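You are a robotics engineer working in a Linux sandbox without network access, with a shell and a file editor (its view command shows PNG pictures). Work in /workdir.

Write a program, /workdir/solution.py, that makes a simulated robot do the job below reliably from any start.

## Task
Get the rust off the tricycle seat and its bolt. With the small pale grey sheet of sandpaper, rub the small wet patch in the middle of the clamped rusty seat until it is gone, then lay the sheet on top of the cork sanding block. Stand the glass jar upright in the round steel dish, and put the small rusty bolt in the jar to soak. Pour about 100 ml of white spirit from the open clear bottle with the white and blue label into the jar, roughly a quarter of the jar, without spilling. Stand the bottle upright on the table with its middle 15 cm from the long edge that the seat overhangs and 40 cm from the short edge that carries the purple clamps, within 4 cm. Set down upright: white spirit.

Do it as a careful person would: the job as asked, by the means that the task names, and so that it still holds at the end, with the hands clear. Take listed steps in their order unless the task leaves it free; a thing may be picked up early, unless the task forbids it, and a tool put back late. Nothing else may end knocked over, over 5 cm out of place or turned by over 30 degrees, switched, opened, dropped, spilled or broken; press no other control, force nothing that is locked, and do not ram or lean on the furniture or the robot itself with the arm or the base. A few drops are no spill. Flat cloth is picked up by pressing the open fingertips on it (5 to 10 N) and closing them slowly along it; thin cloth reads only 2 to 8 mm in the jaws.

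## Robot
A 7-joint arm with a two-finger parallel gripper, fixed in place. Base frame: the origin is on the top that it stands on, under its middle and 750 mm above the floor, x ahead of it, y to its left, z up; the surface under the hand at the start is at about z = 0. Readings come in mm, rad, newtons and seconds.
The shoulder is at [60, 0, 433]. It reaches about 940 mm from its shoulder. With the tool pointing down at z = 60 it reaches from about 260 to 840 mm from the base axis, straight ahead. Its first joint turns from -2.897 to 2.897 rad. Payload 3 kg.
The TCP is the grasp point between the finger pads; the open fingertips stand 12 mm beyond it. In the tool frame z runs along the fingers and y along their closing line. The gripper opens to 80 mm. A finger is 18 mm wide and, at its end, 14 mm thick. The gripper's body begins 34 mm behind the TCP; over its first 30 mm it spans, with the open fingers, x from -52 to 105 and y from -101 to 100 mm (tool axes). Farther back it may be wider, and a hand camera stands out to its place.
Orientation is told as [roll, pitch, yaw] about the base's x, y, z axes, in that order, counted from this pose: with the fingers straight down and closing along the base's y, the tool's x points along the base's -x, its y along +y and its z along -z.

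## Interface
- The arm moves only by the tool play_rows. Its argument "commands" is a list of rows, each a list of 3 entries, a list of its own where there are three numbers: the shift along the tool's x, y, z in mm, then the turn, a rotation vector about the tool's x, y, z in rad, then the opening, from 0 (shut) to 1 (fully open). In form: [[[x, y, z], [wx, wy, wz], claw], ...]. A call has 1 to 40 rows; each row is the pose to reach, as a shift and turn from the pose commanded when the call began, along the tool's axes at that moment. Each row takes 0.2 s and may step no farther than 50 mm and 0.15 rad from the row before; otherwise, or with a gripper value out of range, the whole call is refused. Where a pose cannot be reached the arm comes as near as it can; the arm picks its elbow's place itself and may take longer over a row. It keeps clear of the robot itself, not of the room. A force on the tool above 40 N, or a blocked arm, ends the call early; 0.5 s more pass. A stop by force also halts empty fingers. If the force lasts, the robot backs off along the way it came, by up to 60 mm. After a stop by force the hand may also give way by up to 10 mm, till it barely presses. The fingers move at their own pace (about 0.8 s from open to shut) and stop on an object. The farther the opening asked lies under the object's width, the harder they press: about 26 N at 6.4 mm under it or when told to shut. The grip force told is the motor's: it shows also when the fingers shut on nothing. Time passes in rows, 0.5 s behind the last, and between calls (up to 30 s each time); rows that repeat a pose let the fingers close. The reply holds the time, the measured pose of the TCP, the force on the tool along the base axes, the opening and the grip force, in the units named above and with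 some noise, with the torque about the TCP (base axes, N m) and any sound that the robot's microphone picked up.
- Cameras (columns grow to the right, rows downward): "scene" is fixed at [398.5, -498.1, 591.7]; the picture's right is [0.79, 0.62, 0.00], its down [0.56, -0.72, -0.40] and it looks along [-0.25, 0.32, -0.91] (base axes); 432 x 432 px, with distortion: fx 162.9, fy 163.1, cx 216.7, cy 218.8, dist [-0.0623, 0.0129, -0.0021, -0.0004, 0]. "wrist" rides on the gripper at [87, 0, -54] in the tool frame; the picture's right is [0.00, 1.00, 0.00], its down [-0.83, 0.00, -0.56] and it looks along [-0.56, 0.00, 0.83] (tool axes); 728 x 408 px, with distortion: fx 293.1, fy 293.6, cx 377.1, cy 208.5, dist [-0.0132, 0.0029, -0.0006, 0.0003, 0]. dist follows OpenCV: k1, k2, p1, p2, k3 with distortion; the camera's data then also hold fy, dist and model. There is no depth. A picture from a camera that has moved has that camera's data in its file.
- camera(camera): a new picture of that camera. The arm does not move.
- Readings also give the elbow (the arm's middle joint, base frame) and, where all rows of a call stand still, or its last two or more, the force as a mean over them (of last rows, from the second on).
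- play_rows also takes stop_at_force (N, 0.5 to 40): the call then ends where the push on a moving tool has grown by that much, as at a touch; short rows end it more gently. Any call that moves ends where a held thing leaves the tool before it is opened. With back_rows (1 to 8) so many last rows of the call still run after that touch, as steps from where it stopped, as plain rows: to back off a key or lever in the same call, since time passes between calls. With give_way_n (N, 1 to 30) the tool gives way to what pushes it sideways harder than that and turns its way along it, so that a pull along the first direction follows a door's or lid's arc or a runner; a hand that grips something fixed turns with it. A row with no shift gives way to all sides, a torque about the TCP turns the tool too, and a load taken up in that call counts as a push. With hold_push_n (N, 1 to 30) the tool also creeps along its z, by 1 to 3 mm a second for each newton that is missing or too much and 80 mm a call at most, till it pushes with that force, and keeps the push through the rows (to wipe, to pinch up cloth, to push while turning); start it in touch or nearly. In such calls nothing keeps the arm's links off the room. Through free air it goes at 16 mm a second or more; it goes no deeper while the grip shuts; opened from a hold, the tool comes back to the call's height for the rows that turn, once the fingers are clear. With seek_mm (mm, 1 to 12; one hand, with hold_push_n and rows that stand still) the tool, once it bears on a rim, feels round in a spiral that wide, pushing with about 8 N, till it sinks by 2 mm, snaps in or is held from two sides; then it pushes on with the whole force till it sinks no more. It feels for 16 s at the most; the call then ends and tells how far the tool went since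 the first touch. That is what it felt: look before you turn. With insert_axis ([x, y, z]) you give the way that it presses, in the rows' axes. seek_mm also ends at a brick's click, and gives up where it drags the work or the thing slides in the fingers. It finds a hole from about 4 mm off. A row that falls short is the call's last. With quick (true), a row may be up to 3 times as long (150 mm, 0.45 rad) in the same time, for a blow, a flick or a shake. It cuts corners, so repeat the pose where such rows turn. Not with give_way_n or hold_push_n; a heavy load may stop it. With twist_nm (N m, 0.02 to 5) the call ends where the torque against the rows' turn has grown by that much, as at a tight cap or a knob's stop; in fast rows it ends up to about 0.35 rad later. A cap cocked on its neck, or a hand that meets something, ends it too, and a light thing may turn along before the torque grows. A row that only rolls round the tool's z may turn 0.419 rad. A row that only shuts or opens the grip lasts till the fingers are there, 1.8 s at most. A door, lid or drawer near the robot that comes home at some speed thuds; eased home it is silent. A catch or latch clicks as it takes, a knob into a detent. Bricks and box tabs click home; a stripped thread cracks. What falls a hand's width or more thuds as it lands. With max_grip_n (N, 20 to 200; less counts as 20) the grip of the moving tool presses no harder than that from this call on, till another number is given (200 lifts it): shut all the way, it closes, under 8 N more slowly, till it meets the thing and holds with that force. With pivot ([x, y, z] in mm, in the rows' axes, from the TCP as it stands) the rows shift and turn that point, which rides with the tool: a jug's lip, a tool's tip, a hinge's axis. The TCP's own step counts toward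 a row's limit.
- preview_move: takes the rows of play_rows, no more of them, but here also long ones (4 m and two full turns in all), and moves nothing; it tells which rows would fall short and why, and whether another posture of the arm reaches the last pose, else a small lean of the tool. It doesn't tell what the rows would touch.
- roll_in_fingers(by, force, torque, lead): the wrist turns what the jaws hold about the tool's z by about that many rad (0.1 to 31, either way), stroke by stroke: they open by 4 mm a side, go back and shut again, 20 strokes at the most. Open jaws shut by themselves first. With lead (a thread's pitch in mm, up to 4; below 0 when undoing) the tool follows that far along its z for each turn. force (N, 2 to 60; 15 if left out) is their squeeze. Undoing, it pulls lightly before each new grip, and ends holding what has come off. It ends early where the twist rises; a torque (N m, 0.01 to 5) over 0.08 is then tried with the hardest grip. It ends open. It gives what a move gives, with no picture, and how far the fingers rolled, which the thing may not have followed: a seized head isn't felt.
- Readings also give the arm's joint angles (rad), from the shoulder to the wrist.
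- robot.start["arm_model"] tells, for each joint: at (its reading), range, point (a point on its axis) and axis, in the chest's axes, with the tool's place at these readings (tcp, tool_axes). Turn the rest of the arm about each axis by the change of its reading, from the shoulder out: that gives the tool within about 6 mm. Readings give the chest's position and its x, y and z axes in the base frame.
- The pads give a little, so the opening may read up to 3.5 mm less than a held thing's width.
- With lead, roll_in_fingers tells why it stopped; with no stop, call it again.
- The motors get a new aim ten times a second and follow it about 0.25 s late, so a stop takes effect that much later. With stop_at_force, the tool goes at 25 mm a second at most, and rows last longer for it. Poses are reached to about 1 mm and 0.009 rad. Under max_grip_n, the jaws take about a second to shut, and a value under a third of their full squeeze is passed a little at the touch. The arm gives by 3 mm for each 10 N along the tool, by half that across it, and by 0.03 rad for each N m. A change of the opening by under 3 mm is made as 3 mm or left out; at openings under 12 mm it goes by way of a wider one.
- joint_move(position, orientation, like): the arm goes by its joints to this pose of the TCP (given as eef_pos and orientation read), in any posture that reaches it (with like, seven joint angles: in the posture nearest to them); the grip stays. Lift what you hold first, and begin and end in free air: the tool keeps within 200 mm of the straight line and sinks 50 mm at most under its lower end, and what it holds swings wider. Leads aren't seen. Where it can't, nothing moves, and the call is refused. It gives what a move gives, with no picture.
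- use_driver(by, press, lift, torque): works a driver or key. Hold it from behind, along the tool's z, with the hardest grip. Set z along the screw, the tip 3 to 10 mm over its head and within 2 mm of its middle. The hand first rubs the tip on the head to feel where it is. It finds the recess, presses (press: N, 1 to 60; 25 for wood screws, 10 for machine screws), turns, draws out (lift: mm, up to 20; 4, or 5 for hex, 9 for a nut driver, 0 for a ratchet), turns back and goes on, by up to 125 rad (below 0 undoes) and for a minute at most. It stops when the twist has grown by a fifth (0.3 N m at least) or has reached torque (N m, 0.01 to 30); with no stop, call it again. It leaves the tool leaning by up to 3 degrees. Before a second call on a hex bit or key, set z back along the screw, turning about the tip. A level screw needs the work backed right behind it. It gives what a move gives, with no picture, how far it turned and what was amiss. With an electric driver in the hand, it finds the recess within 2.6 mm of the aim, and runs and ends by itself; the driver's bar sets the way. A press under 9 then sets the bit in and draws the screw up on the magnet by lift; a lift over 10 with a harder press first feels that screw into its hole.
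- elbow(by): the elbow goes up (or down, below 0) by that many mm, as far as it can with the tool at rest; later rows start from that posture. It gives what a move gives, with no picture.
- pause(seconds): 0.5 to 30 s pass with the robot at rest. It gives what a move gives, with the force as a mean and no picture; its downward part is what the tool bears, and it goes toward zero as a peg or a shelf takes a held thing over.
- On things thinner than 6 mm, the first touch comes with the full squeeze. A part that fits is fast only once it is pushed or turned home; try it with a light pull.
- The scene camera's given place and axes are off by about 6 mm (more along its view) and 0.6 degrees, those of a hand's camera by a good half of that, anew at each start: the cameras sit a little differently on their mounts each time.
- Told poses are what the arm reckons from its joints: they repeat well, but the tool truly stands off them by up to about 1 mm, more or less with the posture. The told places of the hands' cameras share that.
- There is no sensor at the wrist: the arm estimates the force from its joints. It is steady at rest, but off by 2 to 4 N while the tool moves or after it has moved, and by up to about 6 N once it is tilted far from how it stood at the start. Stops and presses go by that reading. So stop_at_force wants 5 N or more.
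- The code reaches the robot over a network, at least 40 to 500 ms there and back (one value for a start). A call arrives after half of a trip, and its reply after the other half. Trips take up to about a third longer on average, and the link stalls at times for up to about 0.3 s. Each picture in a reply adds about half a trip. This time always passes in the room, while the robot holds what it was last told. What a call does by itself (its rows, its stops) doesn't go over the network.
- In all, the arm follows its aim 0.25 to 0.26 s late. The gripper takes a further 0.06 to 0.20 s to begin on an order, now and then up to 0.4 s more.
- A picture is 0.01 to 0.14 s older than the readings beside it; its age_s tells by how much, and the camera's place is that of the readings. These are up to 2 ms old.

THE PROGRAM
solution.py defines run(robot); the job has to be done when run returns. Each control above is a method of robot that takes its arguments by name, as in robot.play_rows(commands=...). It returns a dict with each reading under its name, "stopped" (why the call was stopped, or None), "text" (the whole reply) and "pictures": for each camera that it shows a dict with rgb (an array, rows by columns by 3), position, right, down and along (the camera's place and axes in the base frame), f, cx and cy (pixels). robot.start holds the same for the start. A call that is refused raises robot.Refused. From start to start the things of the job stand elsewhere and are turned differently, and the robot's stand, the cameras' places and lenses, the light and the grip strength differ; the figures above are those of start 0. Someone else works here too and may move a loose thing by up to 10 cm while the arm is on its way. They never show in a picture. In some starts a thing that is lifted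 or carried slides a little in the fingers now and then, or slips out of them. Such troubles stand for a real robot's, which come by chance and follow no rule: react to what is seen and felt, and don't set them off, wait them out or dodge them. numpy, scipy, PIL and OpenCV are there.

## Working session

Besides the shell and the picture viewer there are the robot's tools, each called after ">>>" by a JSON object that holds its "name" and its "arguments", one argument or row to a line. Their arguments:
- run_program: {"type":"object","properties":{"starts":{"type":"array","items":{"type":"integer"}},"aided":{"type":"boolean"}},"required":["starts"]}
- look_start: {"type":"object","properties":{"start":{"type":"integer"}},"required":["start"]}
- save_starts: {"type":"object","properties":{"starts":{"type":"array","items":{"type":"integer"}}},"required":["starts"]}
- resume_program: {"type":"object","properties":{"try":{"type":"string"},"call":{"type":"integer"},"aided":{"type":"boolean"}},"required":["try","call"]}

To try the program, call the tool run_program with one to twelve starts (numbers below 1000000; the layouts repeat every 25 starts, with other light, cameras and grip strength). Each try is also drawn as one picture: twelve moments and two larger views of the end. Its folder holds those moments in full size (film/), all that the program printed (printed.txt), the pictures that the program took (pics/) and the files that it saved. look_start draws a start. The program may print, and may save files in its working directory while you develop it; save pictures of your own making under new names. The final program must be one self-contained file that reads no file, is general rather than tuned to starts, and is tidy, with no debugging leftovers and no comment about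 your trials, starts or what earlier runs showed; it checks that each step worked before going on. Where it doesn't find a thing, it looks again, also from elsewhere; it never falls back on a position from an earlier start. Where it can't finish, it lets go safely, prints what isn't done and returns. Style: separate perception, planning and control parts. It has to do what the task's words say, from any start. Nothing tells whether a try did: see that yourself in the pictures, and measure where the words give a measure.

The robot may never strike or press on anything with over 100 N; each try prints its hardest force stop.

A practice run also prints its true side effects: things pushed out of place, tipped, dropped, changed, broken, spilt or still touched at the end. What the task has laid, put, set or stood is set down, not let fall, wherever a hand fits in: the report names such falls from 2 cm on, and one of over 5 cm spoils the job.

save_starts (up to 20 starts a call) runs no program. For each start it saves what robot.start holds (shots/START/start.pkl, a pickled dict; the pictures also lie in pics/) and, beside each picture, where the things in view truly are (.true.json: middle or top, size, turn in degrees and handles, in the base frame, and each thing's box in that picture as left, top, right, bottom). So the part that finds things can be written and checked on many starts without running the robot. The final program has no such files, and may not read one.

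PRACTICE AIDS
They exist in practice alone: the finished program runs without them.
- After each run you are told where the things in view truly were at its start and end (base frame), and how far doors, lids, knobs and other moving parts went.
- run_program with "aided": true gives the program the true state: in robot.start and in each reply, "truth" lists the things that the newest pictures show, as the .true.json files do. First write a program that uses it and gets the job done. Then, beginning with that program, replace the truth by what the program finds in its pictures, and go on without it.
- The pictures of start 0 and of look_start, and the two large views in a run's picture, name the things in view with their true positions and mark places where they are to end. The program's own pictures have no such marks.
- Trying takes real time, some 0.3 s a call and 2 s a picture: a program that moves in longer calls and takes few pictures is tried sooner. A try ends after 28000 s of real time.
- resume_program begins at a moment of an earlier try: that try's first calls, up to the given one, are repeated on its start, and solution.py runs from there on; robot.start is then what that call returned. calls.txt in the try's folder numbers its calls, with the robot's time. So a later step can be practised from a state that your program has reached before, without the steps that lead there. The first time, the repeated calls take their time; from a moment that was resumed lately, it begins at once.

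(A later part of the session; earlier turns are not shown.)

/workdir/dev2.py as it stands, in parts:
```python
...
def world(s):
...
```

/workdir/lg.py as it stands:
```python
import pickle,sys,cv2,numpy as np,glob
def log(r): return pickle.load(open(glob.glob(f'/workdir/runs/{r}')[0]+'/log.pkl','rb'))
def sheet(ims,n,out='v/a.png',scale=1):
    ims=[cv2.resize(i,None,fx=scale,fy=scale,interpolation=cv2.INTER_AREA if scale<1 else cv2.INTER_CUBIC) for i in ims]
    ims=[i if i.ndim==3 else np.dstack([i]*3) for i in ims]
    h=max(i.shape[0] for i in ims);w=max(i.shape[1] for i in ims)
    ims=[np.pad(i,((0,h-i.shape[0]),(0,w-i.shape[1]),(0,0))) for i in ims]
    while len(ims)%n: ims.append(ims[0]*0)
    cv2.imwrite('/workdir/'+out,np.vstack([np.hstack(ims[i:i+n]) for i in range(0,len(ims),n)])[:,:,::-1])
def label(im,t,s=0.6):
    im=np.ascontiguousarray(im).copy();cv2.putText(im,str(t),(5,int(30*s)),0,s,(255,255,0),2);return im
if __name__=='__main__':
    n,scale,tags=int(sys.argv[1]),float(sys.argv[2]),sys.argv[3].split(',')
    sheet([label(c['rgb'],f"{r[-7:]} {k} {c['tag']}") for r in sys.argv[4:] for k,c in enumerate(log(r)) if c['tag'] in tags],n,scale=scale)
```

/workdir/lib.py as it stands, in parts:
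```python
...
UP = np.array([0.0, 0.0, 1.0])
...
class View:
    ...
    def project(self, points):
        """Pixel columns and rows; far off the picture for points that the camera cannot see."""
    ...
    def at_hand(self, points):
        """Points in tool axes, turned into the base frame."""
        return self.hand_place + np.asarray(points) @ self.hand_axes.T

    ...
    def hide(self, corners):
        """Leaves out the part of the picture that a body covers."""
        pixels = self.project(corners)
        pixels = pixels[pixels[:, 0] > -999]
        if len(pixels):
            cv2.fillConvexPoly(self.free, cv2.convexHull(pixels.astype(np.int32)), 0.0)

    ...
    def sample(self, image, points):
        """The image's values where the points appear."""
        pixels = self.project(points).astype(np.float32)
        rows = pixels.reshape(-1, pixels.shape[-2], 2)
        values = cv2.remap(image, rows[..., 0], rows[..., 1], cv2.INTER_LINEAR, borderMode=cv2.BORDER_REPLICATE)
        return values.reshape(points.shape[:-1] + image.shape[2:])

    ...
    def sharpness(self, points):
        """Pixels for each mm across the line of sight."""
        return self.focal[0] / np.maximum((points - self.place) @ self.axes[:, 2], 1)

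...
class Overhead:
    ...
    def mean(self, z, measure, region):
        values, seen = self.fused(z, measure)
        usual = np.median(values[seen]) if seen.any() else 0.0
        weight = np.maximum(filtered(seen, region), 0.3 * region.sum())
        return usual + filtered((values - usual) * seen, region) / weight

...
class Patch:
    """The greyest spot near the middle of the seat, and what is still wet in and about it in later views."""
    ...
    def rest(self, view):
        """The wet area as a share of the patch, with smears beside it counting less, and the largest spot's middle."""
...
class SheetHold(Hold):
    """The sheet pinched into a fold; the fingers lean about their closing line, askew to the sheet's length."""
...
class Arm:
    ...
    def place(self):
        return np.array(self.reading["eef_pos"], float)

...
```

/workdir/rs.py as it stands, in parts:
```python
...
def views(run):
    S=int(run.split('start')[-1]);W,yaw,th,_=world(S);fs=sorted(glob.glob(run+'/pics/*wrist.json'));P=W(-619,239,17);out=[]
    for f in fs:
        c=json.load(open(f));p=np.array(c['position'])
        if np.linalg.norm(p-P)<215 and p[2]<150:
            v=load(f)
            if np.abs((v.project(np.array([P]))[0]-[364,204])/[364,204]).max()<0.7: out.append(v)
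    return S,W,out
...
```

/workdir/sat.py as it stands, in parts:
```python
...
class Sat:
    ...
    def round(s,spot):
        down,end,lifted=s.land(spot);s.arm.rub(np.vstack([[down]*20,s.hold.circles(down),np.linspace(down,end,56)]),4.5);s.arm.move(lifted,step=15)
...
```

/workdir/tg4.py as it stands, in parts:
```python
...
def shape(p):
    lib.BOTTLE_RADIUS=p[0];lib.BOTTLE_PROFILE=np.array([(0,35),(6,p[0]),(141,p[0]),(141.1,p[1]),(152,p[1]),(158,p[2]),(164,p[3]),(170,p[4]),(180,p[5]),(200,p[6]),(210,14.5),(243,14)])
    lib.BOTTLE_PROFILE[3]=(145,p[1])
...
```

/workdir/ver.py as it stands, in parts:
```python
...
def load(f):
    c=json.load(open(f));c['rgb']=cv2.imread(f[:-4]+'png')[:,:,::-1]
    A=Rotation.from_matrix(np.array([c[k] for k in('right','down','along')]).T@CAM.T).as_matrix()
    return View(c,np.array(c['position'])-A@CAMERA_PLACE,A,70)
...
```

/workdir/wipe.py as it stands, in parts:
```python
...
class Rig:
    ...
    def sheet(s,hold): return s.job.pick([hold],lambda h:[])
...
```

```bash
cd /workdir && export OMP_NUM_THREADS=1 OPENBLAS_NUM_THREADS=1 && cat mock.py; cat ver.py | head -50; cat > rs3.py <<'E'
"""rs3.py run...: leftover per round, by layout"""
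from rs import *
out=[]
for run in sorted(sum([glob.glob(f'runs/{a}*') for a in sys.argv[1:]],[])):
    try:
        S,W,V=views(run);p=Patch(V[0],W(-622,240,16));r=[]
        for v in V[1:]:
            v.hide(v.at_hand(SheetHold().bulk));r.append(round(float(p.rest(v)[0]),2))
        out.append((S%25,S,round(float(p.contrast),2),int(p.cells.sum()),r,np.round(p.place[:2]).tolist(),round(float(np.hypot(*p.place[:2])))))
    except Exception as e: print(run,e)
for o in sorted(out): print(*o)
E
python rs3.py 068 069 072 073 074 077 079 081 083
```

```text
"""Offline run of the job's control and planning: perfect arm, no perception. usage: mock.py run_or_start ..."""
import sys,os,time,pickle,glob
import lib
from lib import *
from dev2 import world,sheet_of
from multiprocessing import Pool
class Refused(Exception): pass
class Fake:
    Refused=Refused
    def __init__(s,S):
        s.start=pickle.load(open(f'/workdir/shots/{S%25}/start.pkl','rb'));s.kin=Kinematics(s.start);s.q=np.array(s.start['joint angles'])[None];s.w=80;s.t=0;s.job=None
        s.p=np.array(s.start['eef_pos']);s.R=Rotation.from_euler('xyz',s.start['orientation']).as_matrix()@TOOL_DOWN;s.jumps=0;s.ease=9
    def read(s,stopped=None):
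        with warnings.catch_warnings(action='ignore'): o=Rotation.from_matrix(s.R@TOOL_DOWN).as_euler('xyz')
        return {'eef_pos':s.p,'orientation':o,'joint angles':s.q[0],'gripper_width':s.w,'stopped':stopped,'clock':s.t,'grip_force':26,'force':[0,0,0]}
    def play_rows(s,commands,stop_at_force=None,**k):
        assert len(commands)<=40
        p,R=s.p,s.R;last=(np.zeros(3),Rotation.identity())
        for sh,tu,cl in commands:
            r=Rotation.from_rotvec(tu)
            if np.linalg.norm(sh-last[0])>50 or (last[1].inv()*r).magnitude()>0.15 or not 0<=cl<=1: raise Refused('row')
            last=(np.array(sh),r);s.p,s.R=p+R@sh,R@r.as_matrix();s.q,miss=s.kin.solve(s.q,s.p,s.R,8);s.t+=0.2;s.ease=min(s.ease,s.kin.ease(s.q)[0])
            if miss[0]>5: print('   short',miss)
            s.w=cl*80 if cl>0 else (70 if s.R[2,0]>0.9 or s.w==70 else 0 if abs(s.w-13)<0.01 or s.w==0 else 4)
        s.t+=0.5
        if stop_at_force==5.0: s.p=s.p+UP*(8 if abs(s.w-4)>0 or not isinstance(s.job.scout.hold,BoltHold) else 5);return s.read('touch')
        return s.read()
    def joint_move(s,position,orientation,like):
        s.p=np.array(position);s.R=Rotation.from_euler('xyz',orientation).as_matrix()@TOOL_DOWN;s.q=np.array(like)[None];s.t+=4;s.jumps+=1;return s.read()
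    def elbow(s,by):
        z0=s.kin.forward(s.q)[2][0,3,2]
        for _ in range(60):
            tcp,tool,pts,ax=s.kin.forward(s.q);J=np.concatenate([np.cross(ax,tcp[:,None]-pts)/300,ax],2)[0];n=np.linalg.svd(J.T)[2][-1]
            qs,m=s.kin.solve(s.q+np.array([n,-n])*0.05,s.p,s.R,4);z=s.kin.forward(qs)[2][:,3,2]*np.sign(by)-1e3*(m>1);k=z.argmax()
            if z[k]<=pts[0,3,2]*np.sign(by) or abs(pts[0,3,2]-z0)>abs(by): break
            s.q=qs[k][None]
        return s.read()
    def pause(s,seconds): s.t+=seconds;return s.read()
class U:
    top=300
    def __init__(s,fx): s.fx=fx
    def distance(s,p): return np.min([f.distance(p) for f in s.fx[1:]],0)
def one(arg):
    S=int(arg.split('start')[-1]);robot=Fake(S);job=robot.job=Job(robot);sc=job.scene;W,yaw,th,fx=world(S);out=[]
    if 'start' in arg:
        st=pickle.load(open(f'runs/{arg}/before_rub_patch.pkl','rb'));vars(sc).update(st['scene']);job.arm.angles=st['angles'];robot.p=st['pose'][:3];robot.R=axes_of(st['pose']);robot.q=st['joints'][None];job.arm.reading=robot.read()
    else:
        hid={2:(-284,-117),5:(-448,-189),7:(-487,-87),19:(-470,-197),21:(-432,-169),22:(-486,-61)}
        sc.things=dict(th,sheet=replace(sheet_of(W,yaw),place=W(-440,0,0)));sc.things.setdefault('bolt',Solid(W(*hid.get(S,(-500,-60)),0) if S else np.array([69.,-160,0]),6,29.))
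        sc.seat=Solid(W(-622,240,16),85,16);sc.clutter=U(fx);sc.corner=Corner(W(-720,270,0),heading(yaw),heading(yaw-np.pi/2));sc.middle=W(-440,0,0)
    job.scout.view=lambda:None;job.scout.find=lambda n,p:sc.things[n]
    job.line_up=lambda h,g:g
    def seat(target,used=()):
        job.scout.look_from(target,165,(22,27,34,45))
    exec(open('mock_hooks.py').read(),dict(globals(),**locals()))
    ch=job.scout.planner.choose;se=job.scout.planner.search;lack=[]
    def search(st,stages): r=se(st,stages);lack.append(len(stages)-r[0]);return r
    job.scout.planner.search=search
    def choose(*a):
        lack.clear();pickle.dump((Planner(robot.kin),*a),open(f'v/last{S}.pkl','wb'));w,p=ch(*a)
        if min(lack): pickle.dump((Planner(robot.kin),*a),open(f'v/lack{S}.pkl','wb'))
        out.append(f"{'?'*min(lack)}{w or ''}{'j' if p.entry is not None else ''}{'!' if p.mark<0.25 else '.'}");return w,p
    job.scout.planner.choose=choose
    t=time.time()
    for words,step in job.steps[1:]:
        out.append(' '+step.__name__[:5]+':')
        try: step()
        except (Trouble,Refused) as e: out.append(f'FAIL({e})');break
        if step.__name__=='pour': out.append(f"lip{job.pouring.lay_path().heights[-3]:.0f}")
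    return f"{arg} {time.time()-t:.0f}s sim{robot.t:.0f} ease{robot.ease:.2f}"+''.join(out)
if __name__=='__main__':
    with Pool(2) as p:
        for o in p.imap(one,sys.argv[1:]): print(o,flush=True)
"""ver.py RUNPREFIX... : verify unaided runs from their pics: volumes; montage seat before/after, sheet on block, jar before pour, last view"""
import sys,glob,json
from lib import *
from lg import sheet,label
from dev2 import world
from multiprocessing import Pool
CAM=np.array([[0,1,0],[-0.827,0,-0.562],[-0.562,0,0.827]]).T
def load(f):
    c=json.load(open(f));c['rgb']=cv2.imread(f[:-4]+'png')[:,:,::-1]
    A=Rotation.from_matrix(np.array([c[k] for k in('right','down','along')]).T@CAM.T).as_matrix()
    return View(c,np.array(c['position'])-A@CAMERA_PLACE,A,70)
def crop(v,p,half,t):
    x,y=v.project(np.array([p]))[0];s=int(half*v.sharpness(np.array(p)))
    return label(cv2.resize(cv2.getRectSubPix(v.rgb.astype(np.uint8),(2*s,2*s),(x,y)),(200,200),interpolation=cv2.INTER_CUBIC),t,0.4)
def one(run):
    S=int(run.split('start')[-1]);W,yaw,th,_=world(S);V=[load(f) for f in sorted(glob.glob(run+'/pics/*wrist.json'))];ims=[]
    P=W(-619,239,17);off=lambda v,p:np.abs((v.project(np.array([p]))[0]-[364,204])/[364,204]).max()
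    seat=[k for k,v in enumerate(V) if np.linalg.norm(v.place-P)<215 and off(v,P)<0.7 and v.place[2]<150]
    for k in (seat[0],seat[-1]):
        g=np.array([[W(-619+x,239+y,17) for x in np.arange(-70,70,.7)] for y in np.arange(70,-70,-.7)])
        ims.append(label(V[k].sample(V[k].rgb,g).clip(0,255).astype(np.uint8),f'{S} seat {k}',0.4))
    B=th['block'].place+UP*30;k=[k for k,v in enumerate(V) if k>seat[-1] and np.linalg.norm(v.place-B)<260 and off(v,B)<0.9]
    k=[j for j in k if j-1 in k or j==k[0]];k=max(j for j in k if j<k[0]+5)
    ims.append(crop(V[k],B,75,f'block {k}'))
    G=[k for k,v in enumerate(V) if abs(v.hand_axes[2,0])<0.3 and abs(v.hand_axes[2,1])>0.5 and k>seat[-1]]
    D=th['dish'].place+UP*50;out=''
    if G:
        ims.append(crop(V[G[0]-1],D,75,f'jar {G[0]-1}'))
        tilt=[np.arccos(V[k].hand_axes[2,0])/DEG for k in G]
        starts=[0]+[i for i in range(2,len(G)) if tilt[i]>tilt[i-1]+2.5 and tilt[i]>89];groups=np.split(G,starts[1:]);hold=BottleHold();vols=np.arange(2.5,250,2.5);res=[]
        for g in (groups[0],groups[-1]):
            ev=[]
            for k in g: hold.refit(V[k]);ev.append(shore_evidence(V[k],hold.bottle,vols))
            ev=np.mean(ev,0)-9*(vols>(res[0]+8 if res else 999));res+=[vols[ev.argmax()],round(ev.max(),1)]
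        out=f'{res[0]}({res[1]}) -> {res[2]}({res[3]}) poured {res[0]-res[2]} rounds {len(groups)-1}'
        ims.append(crop(V[G[-1]],V[G[-1]].at_hand(hold.bottle.at(140)),45,'left'))
    else: ims+=[ims[0]*0]*2
    ims.append(cv2.resize(V[-1].rgb.astype(np.uint8),(357,200),interpolation=cv2.INTER_AREA))
    return f"{S} goal {W(-320,120,0)[:2].round()} {out}",np.hstack(ims)
if __name__=='__main__':
    with Pool(2) as p: R=p.map(one,sorted(sum([glob.glob(f'runs/{a}*') for a in sys.argv[1:]],[])))
    for t,_ in R: print(t)
    sheet([i for _,i in R],1)
0 525 0.54 1099 [0.46] [649.0, -230.0] 688
1 501 0.55 1035 [0.25] [752.0, -121.0] 761
1 551 0.55 1074 [0.39] [755.0, -123.0] 765
2 402 0.58 1066 [0.5] [617.0, 649.0] 896
2 527 0.6 1272 [0.39] [629.0, 654.0] 907
2 552 0.56 1186 [0.52, 0.49] [623.0, 656.0] 905
3 403 0.5 1051 [0.35] [335.0, 541.0] 636
3 503 0.51 862 [0.37] [335.0, 540.0] 636
3 528 0.48 972 [0.43] [334.0, 536.0] 632
4 404 0.4 1043 [0.43] [264.0, 616.0] 670
4 529 0.37 1022 [0.71, 0.91] [269.0, 616.0] 672
4 554 0.36 901 [0.99, 1.04] [272.0, 615.0] 672
5 405 0.54 1305 [0.38] [696.0, -188.0] 721
5 530 0.51 1068 [0.25] [684.0, -190.0] 710
6 406 0.49 1348 [0.45] [398.0, 483.0] 625
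6 531 0.53 1146 [0.38] [406.0, 475.0] 625
7 407 0.51 980 [0.38] [404.0, 469.0] 619
7 532 0.53 1285 [0.35] [406.0, 478.0] 627
8 508 0.43 1400 [0.41] [622.0, 461.0] 774
8 533 0.5 1286 [0.33] [621.0, 456.0] 770
9 409 0.63 1111 [0.23] [724.0, -153.0] 740
9 534 0.54 1020 [0.38] [716.0, -161.0] 734
9 534 0.54 1021 [0.22] [717.0, -161.0] 734
10 410 0.54 1003 [0.39] [617.0, 44.0] 618
10 510 0.54 1221 [0.22] [622.0, 53.0] 624
10 535 0.52 1150 [0.33] [619.0, 50.0] 621
11 511 0.43 1075 [0.19] [722.0, -152.0] 738
11 561 0.56 1172 [0.29] [726.0, -155.0] 743
12 537 0.5 999 [0.37] [614.0, 249.0] 662
13 513 0.56 943 [0.21] [750.0, -126.0] 760
14 514 0.53 1062 [0.41] [686.0, -194.0] 713
15 415 0.52 1126 [0.4] [624.0, 545.0] 829
15 540 0.54 1073 [0.38] [620.0, 552.0] 830
16 516 0.5 1105 [0.26] [621.0, 443.0] 763
17 517 0.57 1082 [0.63, 0.75, 0.78] [650.0, -227.0] 689
17 542 0.6 1184 [0.36] [653.0, -230.0] 692
18 518 0.49 1050 [0.3] [620.0, 449.0] 766
19 519 0.55 1154 [0.22] [618.0, 452.0] 765
20 520 0.55 1224 [0.35] [690.0, -186.0] 715
21 421 0.54 1264 [0.5] [402.0, 477.0] 623
21 546 0.51 1162 [0.59, 0.64] [403.0, 479.0] 626
22 522 0.49 1069 [0.26] [619.0, 452.0] 767
23 523 0.55 1137 [0.34] [681.0, -192.0] 708
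23 548 0.54 1164 [0.48] [685.0, -191.0] 711
24 524 0.49 1066 [0.4] [397.0, -622.0] 738
```

```bash
cd /workdir && export OMP_NUM_THREADS=1 OPENBLAS_NUM_THREADS=1 && cat > rs4.py <<'E'
"""rs4.py run...: all seat views, bench-aligned, contrast-stretched"""
from rs import *
rows=[]
for run in sys.argv[1:]:
    S,W,V=views('runs/'+run);g=np.array([[W(-619+x,239+y,17) for x in np.arange(-70,70,.45)] for y in np.arange(70,-70,-.45)]);ims=[]
    for v in (V+V[-1:]*2)[:3]:
        rgb=v.sample(v.rgb,g);rgb=(rgb/np.percentile(rgb,95,axis=(0,1))*[215,150,115]).clip(0,255).astype(np.uint8)
        el=np.degrees(np.arctan2(v.place[2]-17,np.linalg.norm((v.place-W(-619,239,17))[:2])))
        ims.append(label(rgb,f'{S} el{el:.0f}',0.5))
    v=V[-1];fold=cv2.resize(v.rgb[190:400,272:482].astype(np.float32),ims[0].shape[:2]);ims.append((255*(fold/np.percentile(fold,99)).clip(0,1)**0.7).astype(np.uint8))
    rows.append(np.hstack(ims))
sheet(rows,1)
E
python rs4.py 069_start404 079_start529 083_start554 083_start552
```

```text
(no output)
```

View /workdir/v/a.png

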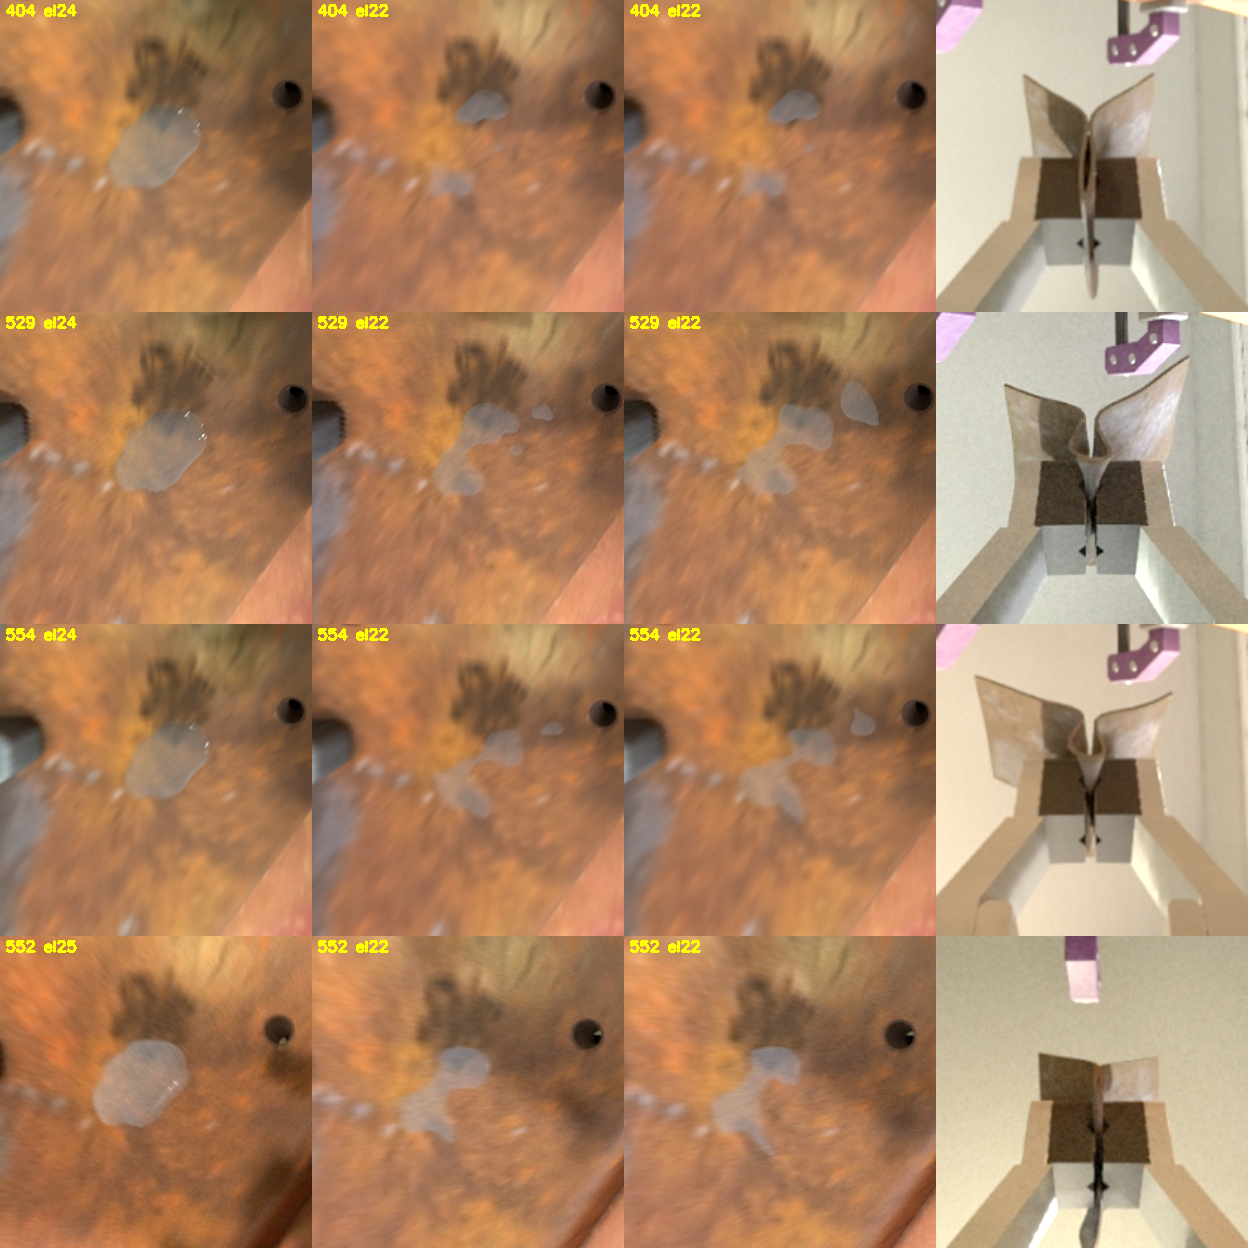

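```bash
cd /workdir && export OMP_NUM_THREADS=1 OPENBLAS_NUM_THREADS=1 && cat > rs5.py <<'E'
"""rs5.py run...: sheet before (on the bench) and after (on the block), normalised by the finger's white / cork"""
from ver import *
rows=[]
for run in sys.argv[1:]:
    run='runs/'+run;S=int(run.split('start')[-1]);W,yaw,th,_=world(S);V=[load(f) for f in sorted(glob.glob(run+'/pics/*wrist.json'))]
    P=W(-619,239,17);off=lambda v,p:np.abs((v.project(np.array([p]))[0]-[364,204])/[364,204]).max()
    seat=[k for k,v in enumerate(V) if np.linalg.norm(v.place-P)<215 and off(v,P)<0.7 and v.place[2]<150]
    B=th['block'].place+UP*30;k=[k for k,v in enumerate(V) if k>seat[-1] and np.linalg.norm(v.place-B)<260 and off(v,B)<0.9]
    k=[j for j in k if j-1 in k or j==k[0]];k=max(j for j in k if j<k[0]+5)
    v=V[k];x,y=v.project(np.array([B]))[0];s=int(65*v.sharpness(B))
    im=cv2.resize(cv2.getRectSubPix(v.rgb.astype(np.uint8),(2*s,int(1.4*s)),(x,y)),(330,231),interpolation=cv2.INTER_CUBIC).astype(float)
    rows.append(label((im/np.percentile(im,97)*235).clip(0,255).astype(np.uint8),f'{S}',0.5))
sheet(rows,4)
E
python rs5.py 069_start404 079_start529 083_start554 083_start552 083_start534 083_start551 083_start561 077_start546 072_start517 073_start511 073_start513 074_start519; python - <<'E'
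import json,glob
f=sorted(glob.glob('/workdir/shots/4/pics/*true.json'))
for g in f:
    d=json.load(open(g)); t=d if isinstance(d,list) else list(d.values())[0] if len(d)==1 else d
    print(g, type(t)); 
    if isinstance(t,list): print(sorted({k for x in t for k in x})); print([x.get('name') for x in t])
    else: print(list(t))
E
```

```text
/workdir/shots/4/pics/000_scene.true.json <class 'dict'>
['time_s', 'things']
/workdir/shots/4/pics/000_wrist.true.json <class 'dict'>
['time_s', 'things']
```

View /workdir/v/a.png

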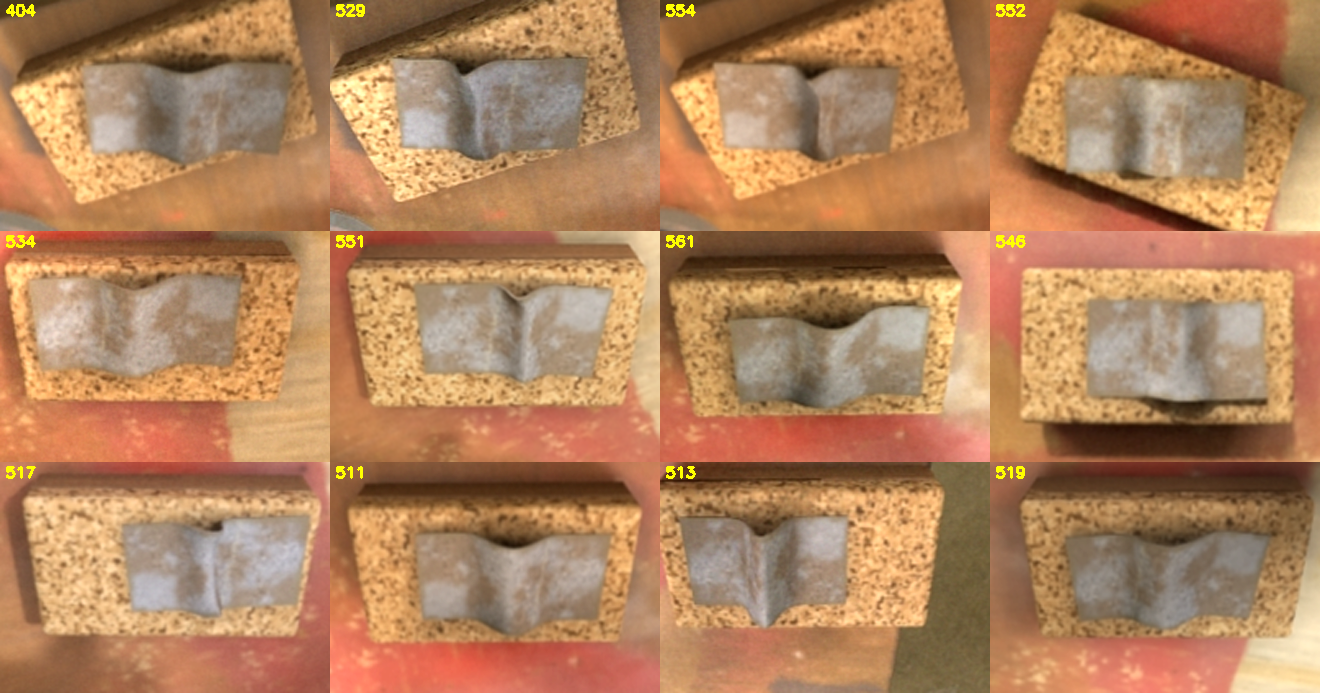

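```bash
cd /workdir && export OMP_NUM_THREADS=1 OPENBLAS_NUM_THREADS=1 && python - <<'E'
import cv2,numpy as np
im=cv2.imread('v/a.png')[:,:,::-1].astype(float)
names='404 529 554 552 534 551 561 546 517 511 513 519'.split()
# flat wing (x0,y0,x1,y1) pairs and cork box, in tile px
T={'404':([(92,75,125,145),(225,75,280,145)],(170,20,280,50)),
'529':([(70,70,105,140),(190,70,250,140)],(190,15,290,50)),
'554':([(65,72,110,140),(185,75,228,140)],(200,15,290,55)),
'552':([(82,85,120,165),(205,90,250,165)],(50,35,130,70)),
'534':([(40,58,80,130),(185,58,232,125)],(250,50,290,160)),
'551':([(100,62,140,135),(225,68,265,138)],(35,50,80,160)),
'561':([(80,95,120,160),(215,88,258,150)],(20,55,290,70)),
'546':([(102,78,140,160),(230,78,268,160)],(38,50,90,180)),
'517':([(138,70,175,140),(250,65,295,130)],(35,40,115,160)),
'511':([(95,80,130,148),(225,80,268,145)],(35,55,80,165)),
'513':([(32,62,60,135),(140,62,178,135)],(195,45,270,155)),
'519':([(90,80,125,145),(220,80,265,145)],(35,40,290,62))}
for k,n in enumerate(names):
    t=im[(k//4)*231:(k//4+1)*231,(k%4)*330:(k%4+1)*330];w,c=T[n]
    box=lambda b:t[b[1]:b[3],b[0]:b[2]].mean((0,1))
    print(n,np.round(np.mean([box(b) for b in w],0)/box(c),2))
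E
```

```text
404 [0.86 1.04 1.51]
529 [0.83 1.01 1.44]
554 [0.85 1.03 1.49]
552 [0.77 0.95 1.43]
534 [0.89 1.08 1.57]
551 [0.83 0.98 1.38]
561 [0.82 0.96 1.36]
546 [0.8  0.94 1.31]
517 [0.79 0.94 1.3 ]
511 [0.78 0.94 1.32]
513 [0.71 0.86 1.2 ]
519 [0.83 1.   1.4 ]
```

```bash
cd /workdir && export OMP_NUM_THREADS=1 OPENBLAS_NUM_THREADS=1 && cat > rs6.py <<'E'
"""rs6.py run...: first-round leftover (bench aligned) and fold, sorted by leftover"""
from rs import *
out=[]
for run in sorted(sum([glob.glob(f'runs/{a}*') for a in sys.argv[1:]],[])):
    S,W,V=views(run);p=Patch(V[0],W(-622,240,16));g=np.array([[W(-619+x,239+y,17) for x in np.arange(-60,60,.92)] for y in np.arange(60,-60,-.92)]);v=V[1]
    fold=cv2.resize(v.rgb[200:370,300:454].astype(np.float32),(100,131));fold=(255*(fold/np.percentile(fold,99)).clip(0,1)**0.7).astype(np.uint8)
    rgb=v.sample(v.rgb,g);rgb=(rgb/np.percentile(rgb,95,axis=(0,1))*[215,150,115]).clip(0,255).astype(np.uint8)
    v.hide(v.at_hand(SheetHold().bulk));r=p.rest(v)[0]
    out.append((r,np.hstack([label(rgb,f'{S} {r:.2f}',0.45),fold])))
sheet([i for _,i in sorted(out,key=lambda t:t[0])],7)
E
python rs6.py 068 069 072 073 074 077 079 081 083
```

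```text
(no output)
```

View /workdir/v/a.png

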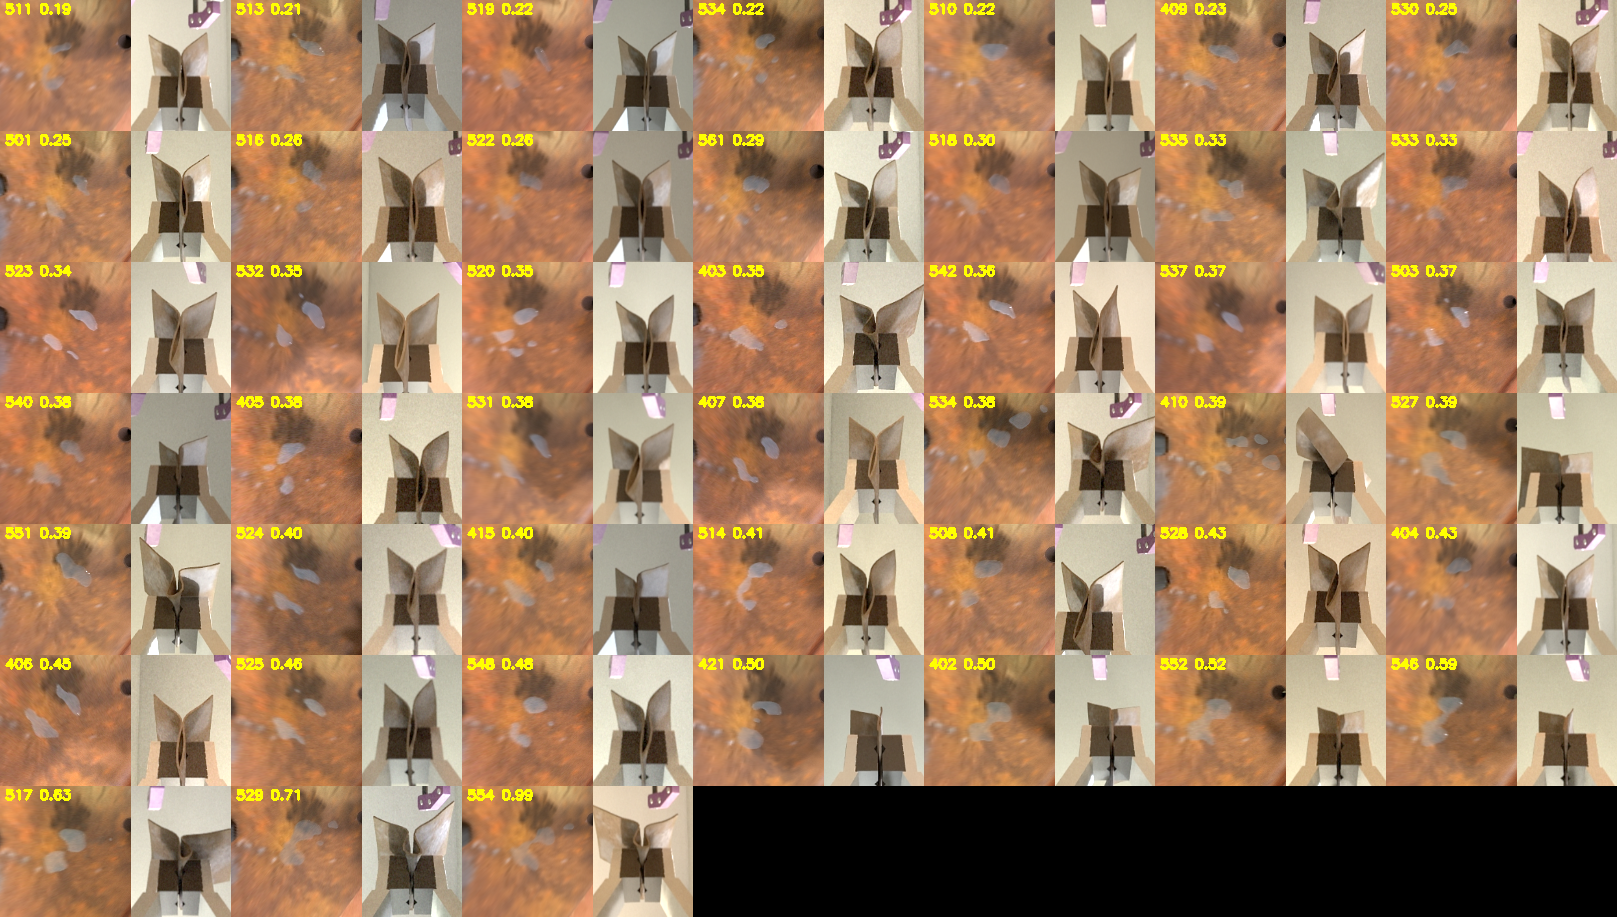

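```bash
cd /workdir && ls runs/083_start554/ runs/083_start554/film; python -c "
import cv2,glob
for f in sorted(glob.glob('runs/083_start554/film/*'))[-3:]: print(f,cv2.imread(f).shape if f.endswith('png') or f.endswith('jpg') else '')"; sed -n 60,100p runs/083_start554/calls.txt | tr '\n' ';'; echo; cat sat3.py; cat devrun.py
```

```text
runs/083_start554/:
calls.txt
film
film.png
pics
printed.txt
solution.py

runs/083_start554/film:
00_0s.png
01_25s.png
02_48s.png
03_105s.png
04_160s.png
05_212s.png
06_259s.png
07_329s.png
08_396s.png
09_510s.png
10_603s.png
11_737s.png
runs/083_start554/film/09_510s.png (400, 640, 3)
runs/083_start554/film/10_603s.png (400, 640, 3)
runs/083_start554/film/11_737s.png (400, 640, 3)
60 160.4 s camera;61 162.4 s play_rows;62 178.8 s play_rows;63 179.1 s camera;64 187.4 s play_rows;65 190.2 s play_rows;66 193.7 s play_rows;67 195.7 s play_rows;68 199.9 s play_rows;69 201.4 s play_rows;70 204.4 s play_rows;71 212.0 s play_rows;72 219.5 s play_rows;73 227.2 s play_rows;74 234.8 s play_rows;75 236.6 s play_rows;76 242.5 s play_rows;77 242.8 s camera;78 246.9 s play_rows;79 248.4 s play_rows;80 251.2 s play_rows;81 258.8 s play_rows;82 266.4 s play_rows;83 274.0 s play_rows;84 281.6 s play_rows;85 283.4 s play_rows;86 287.7 s play_rows;87 288.0 s camera;88 290.9 s play_rows;89 294.2 s joint_move;90 296.4 s play_rows;91 296.7 s camera;92 299.8 s play_rows;93 303.5 s play_rows;94 309.5 s play_rows;95 310.9 s play_rows;96 312.8 s play_rows;97 313.1 s camera;98 314.7 s camera;99 329.2 s play_rows;100 351.9 s play_rows;
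"""Aided rig: can very slow strokes carry the leftover along?"""
from sat import *
VAR=(S//25)%5
def snap(s,tag):
    cv2.imwrite(f'snap_{s.n:02d}_{tag}.png',np.asarray(s.arm.picture()['rgb'])[:,:,::-1]);s.n+=1
def stroke(s,down,end,lift,speed,across,length):
    arm=s.arm;d=unit((end-down)[:3])
    if across:
        d=np.cross(UP,d);d*=np.sign(d@(s.W(-619,100,0)-s.W(-619,239,0))+1e-6)
    start=arm.pose.copy();start[:2]=down[:2];start[3:]=down[3:]
    if lift: start=raised(start,lift+1.3);arm.move(start,step=0.3)
    path=np.linspace(start,shifted(start,d*length),int(length/speed*5))
    if lift:
        for part in np.array_split(path,(len(path)+39)//40): arm.rows(part)
    else: arm.rub(path,4.5)
    arm.move(raised(arm.pose,25),step=1.5);arm.move(raised(arm.pose,35),step=15)
def body(s):
    arm=s.arm;P=s.job.patch.place
    par=[(0,0.8,0,54),(0,1.2,1,70),(1.0,1.2,0,54),(5.0,1.2,1,70),(1.0,1.2,1,70)][VAR]
    down,end,lifted=s.land(P);arm.rub(np.vstack([[down]*20,s.hold.circles(down)]),4.5)
    stroke(s,down,end,*par);spot=s.look('a')
    down,end,lifted=s.land(spot);arm.rub(np.array([down]*10),4.5)
    stroke(s,down,end,*par);spot=s.look('b');snap(s,'end')
run=guarded(body)
"""Development wrapper: runs lib.Job with logging."""
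import sys,os,time,pickle,traceback;sys.path.insert(0,'/workdir')
import lib
from lib import *
from dev2 import world,kin_of,say
np.set_printoptions(precision=1,suppress=True,linewidth=200)
S=int(os.getcwd().split('start')[-1]) if 'start' in os.getcwd() else 0
OUT=None
def note(*a):
    global OUT
    OUT=OUT or open('dev.txt','w');print(*a,file=OUT,flush=True)
def caller():
    return '/'.join(f.name for f in traceback.extract_stack()[:-2] if f.filename.endswith('lib.py') and f.name not in('run','attempt','view','<lambda>'))
def instrument(job):
    W,yaw,th,fx=world(S);B=Rotation.from_rotvec(UP*yaw).as_matrix();b=lambda p:((np.asarray(p)[:3]-W(0,0,0))@B)
    arm=job.arm;count=[0];state={};os.makedirs('log',exist_ok=True)
    NAMES=dict(jar='glass jar',dish='steel parts dish',bottle='white spirit bottle',block='sanding block',sheet='sandpaper',bolt='rusty bolt')
    def picture():
        r=arm.robot.camera(camera='wrist');c=dict(r['pictures']['wrist']);c.update(tag=caller(),tcp=arm.place,axes=arm.axes,truth=r.get('truth'),width=arm.width,mount=job.scene.mount)
        state['truth']={t['name']:t for t in c['truth'] or []};pickle.dump(c,open(f'log/{count[0]:03d}.pkl','wb'));count[0]+=1
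        state['all']={**state.get('all',{}),**state['truth']};return c
    arm.picture=picture
    def err(name,thing,src='truth'):
        t=state.get(src,{}).get(NAMES[name]);return f"err {apart(t['centre'],thing.place):.1f}" if t and thing else ''
    def wrap_(obj,name,after):
        f=getattr(obj,name)
        def g(*a,**k):
            t=time.process_time()
            try: r=f(*a,**k)
            except Exception as e:
                if name=='choose' and not os.path.exists('noway.pkl'): pickle.dump((Planner(obj.kin),*a),open('noway.pkl','wb'))
                note(f"  {name} raised {e!r} in {caller()}");raise
            after(r,a,time.process_time()-t);return r
        setattr(obj,name,g)
    sc=job.scene;scores=[]
    for n,(f,e) in list(Scene.FINDERS.items()):
        def g(*a,f=f,n=n):
            r=f(*a);scores.append(round(r[1],2));return r
        Scene.FINDERS[n]=(g,e)
    def took(): r=list(scores);scores.clear();return r
    wrap_(sc,'sketch',lambda r,a,t:note('middle',b(sc.middle),took()))
    wrap_(sc,'build',lambda r,a,t:note(f'build {r} {t:.0f}s goal',b(sc.bottle_goal)[:2],'seat',b(sc.seat.place)[:2],'mount',sc.mount*[1,1,1,57,57,57],took(),[err(n,v,'all')[4:] for n,v in sc.things.items()],sc.unsure or ''))
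    wrap_(sc,'look_for',lambda r,a,t:note(f'#{count[0]-1} look {a[0]}',r and b(r.place),took(),err(a[0],r)))
    wrap_(job.scout.planner,'choose',lambda r,a,t:note(f"  plan {caller().split('/')[-2:][0]} way{r[0]} {'J' if r[1].entry is not None else ''} mark {r[1].mark:.2f} lean {r[1].route[-1][4]/DEG:.0f} {t:.0f}s") if t>8 or r[1].mark<0.3 or r[0]>0 else None)
    wrap_(job,'pick',lambda r,a,t:note(f"held {r.NAME} w {arm.width} grip {arm.reading['grip_force']} t {arm.reading['clock']}"))
    touch=arm.touch
    def touch_(*a,**k):
        f0=arm.reading['force'];touch(*a,**k);note(f"  touch {arm.place[2]-a[0][2]:.1f} w {arm.width} F {f0} -> {arm.reading['force']}")
    arm.touch=touch_
    wrap_(arm,'pinch',lambda r,a,t:note(f"  pinch w {arm.width} drag {np.linalg.norm(a[0]):.0f} q {arm.joints}"))
    wrap_(arm,'stroke',lambda r,a,t:note(f"  stroke w {arm.width} F {arm.reading['force']} z {arm.place[2]:.1f}"))
    wrap_(job,'find_patch',lambda r,a,t:note(f"#{count[0]-1} patch",b(r.place)[:2],np.sum(r.cells),np.round(r.contrast,2)))
    def rest(self,v,f=Patch.rest): r=f(self,v);note(f"#{count[0]-1} rest {r[0]:.2f}",b(r[1])[:2]);return r
    Patch.rest=rest
    def true_bottle():
        t=state['truth'].get(NAMES['bottle']);return t and ((np.array(t['centre'])-arm.place)@arm.axes,t['tilt'])
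    wrap_(job.pouring,'gauge',lambda r,a,t:note(f"#{count[0]-1} gauge",np.round(r,2).tolist(),job.scout.hold.bottle.at(121.5),job.scout.hold.bottle.axis[1:]/DEG,f"w {arm.width} tilt {job.pouring.tilt/DEG:.1f} true",true_bottle()))
    wrap_(job.pouring,'pour_once',lambda r,a,t:note(f"  left {job.pouring.left} head {job.pouring.head}"))
    rows=arm.rows
    def rows_(*a,**k):
        q0=arm.joints;p0=arm.pose;r=rows(*a,**k);last=np.atleast_2d(a[0])[-1]
        gap=np.linalg.norm(arm.place-last[:3]);turn=np.linalg.norm(rotvec(arm.axes.T@axes_of(last)))
        if not r and 'hold_push_n' not in k and (gap>6 or turn>0.05):
            q=q0[None]
            for p in np.atleast_2d(a[0]): q,m=job.scout.planner.kin.solve(q,p[:3],axes_of(p),5)
            note(f'  SHORT {gap:.0f} {turn:.2f}',caller(),len(np.atleast_2d(a[0])),[l[:260] for l in arm.reading['text'].split('\n') if 'row' in l],*[np.round(v,2).tolist() for v in (q0,arm.joints,q[0])])
            pickle.dump((q0,p0,a[0],arm.reading),open(f"short{arm.reading['clock']:.0f}.pkl",'wb'))
        if r and 'stop_at_force' not in k: note('  STOP',r[:120],caller(),b(arm.place))
        return r
    arm.rows=rows_
    jump=arm.jump
    def jump_(p,q):
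        q0=arm.joints;kin=job.scout.planner.kin;P=kin.forward(q0+np.linspace(0,1,41)[:,None]*(q-q0))[0];d=P[-1]-P[0]
        t=((P-P[0])@d/(d@d+1e-9)).clip(0,1);info=f"off {np.linalg.norm(P-P[0]-t[:,None]*d,axis=1).max():.0f} sink {min(P[0,2],P[-1,2])-P[:,2].min():.0f} len {np.linalg.norm(d):.0f}"
        try: jump(p,q);note('  jump ok',info,f"dq {np.abs(arm.joints-q).max():.2f}")
        except Exception: note('  jump REFUSED',info,np.round(q0,2).tolist(),np.round(q,2).tolist());raise
    arm.jump=jump_
    att=job.attempt
    def attempt(*steps):
        step=steps[-1];snap(job,step.__name__);r=att(*steps);note(f"== {step.__name__} {r} t {arm.reading['clock']}");return r
    job.attempt=attempt
def snap(job,name):
    sc=job.scene
    st=dict(scene={k:getattr(sc,k) for k in vars(sc) if k not in('views','pairs','reliefs') and not callable(getattr(sc,k))},hold=job.scout.hold,angles=job.arm.angles,opening=job.arm.opening,patch=job.patch,joints=job.arm.joints,pose=job.arm.pose,clock=job.arm.reading['clock'])
    if st['scene']['clutter'] is not None: st['scene']['clutter'].room=st['scene']['clutter'].room.astype(np.float32)
    pickle.dump(st,open(f'before_{name}.pkl','wb'))
def restore(job,folder,name):
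    st=pickle.load(open(f'/workdir/runs/{folder}/before_{name}.pkl','rb'))
    vars(job.scene).update(st['scene']);job.scout.hold=st['hold'];job.arm.angles=st['angles'];job.arm.opening=st['opening'];job.patch=st['patch'];return st
def make(robot):
    if 'arm_model' not in robot.start: robot.start.update({k:v for k,v in pickle.load(open(f'/workdir/shots/{S%25}/start.pkl','rb')).items() if k=='arm_model'})
    job=Job(robot);instrument(job);return job
def epilogue(job):
    if EPILOGUE and job.pouring.full and job.scout.hold is None:
        for el in (36,):
            try: job.scout.look_from(job.scene.things['jar'].place+UP*40,190,[el,28,45]);job.scout.view()
            except Trouble: pass
EPILOGUE=True
def run(robot):
    try: job=make(robot);job.run();epilogue(job);import resource;note('MB',resource.getrusage(0).ru_maxrss//1024,'cpu',int(time.process_time()))
    except Exception: note(traceback.format_exc());raise
def resume(robot,folder,name):
    job=make(robot);restore(job,folder,name);steps=[s for _,s in job.steps]
    try:
        for step in steps[[s.__name__ for s in steps].index(name):]:
            if not job.attempt(job.clear_doubts,step): job.attempt(job.let_go);break
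    except Exception: note(traceback.format_exc());raise
```

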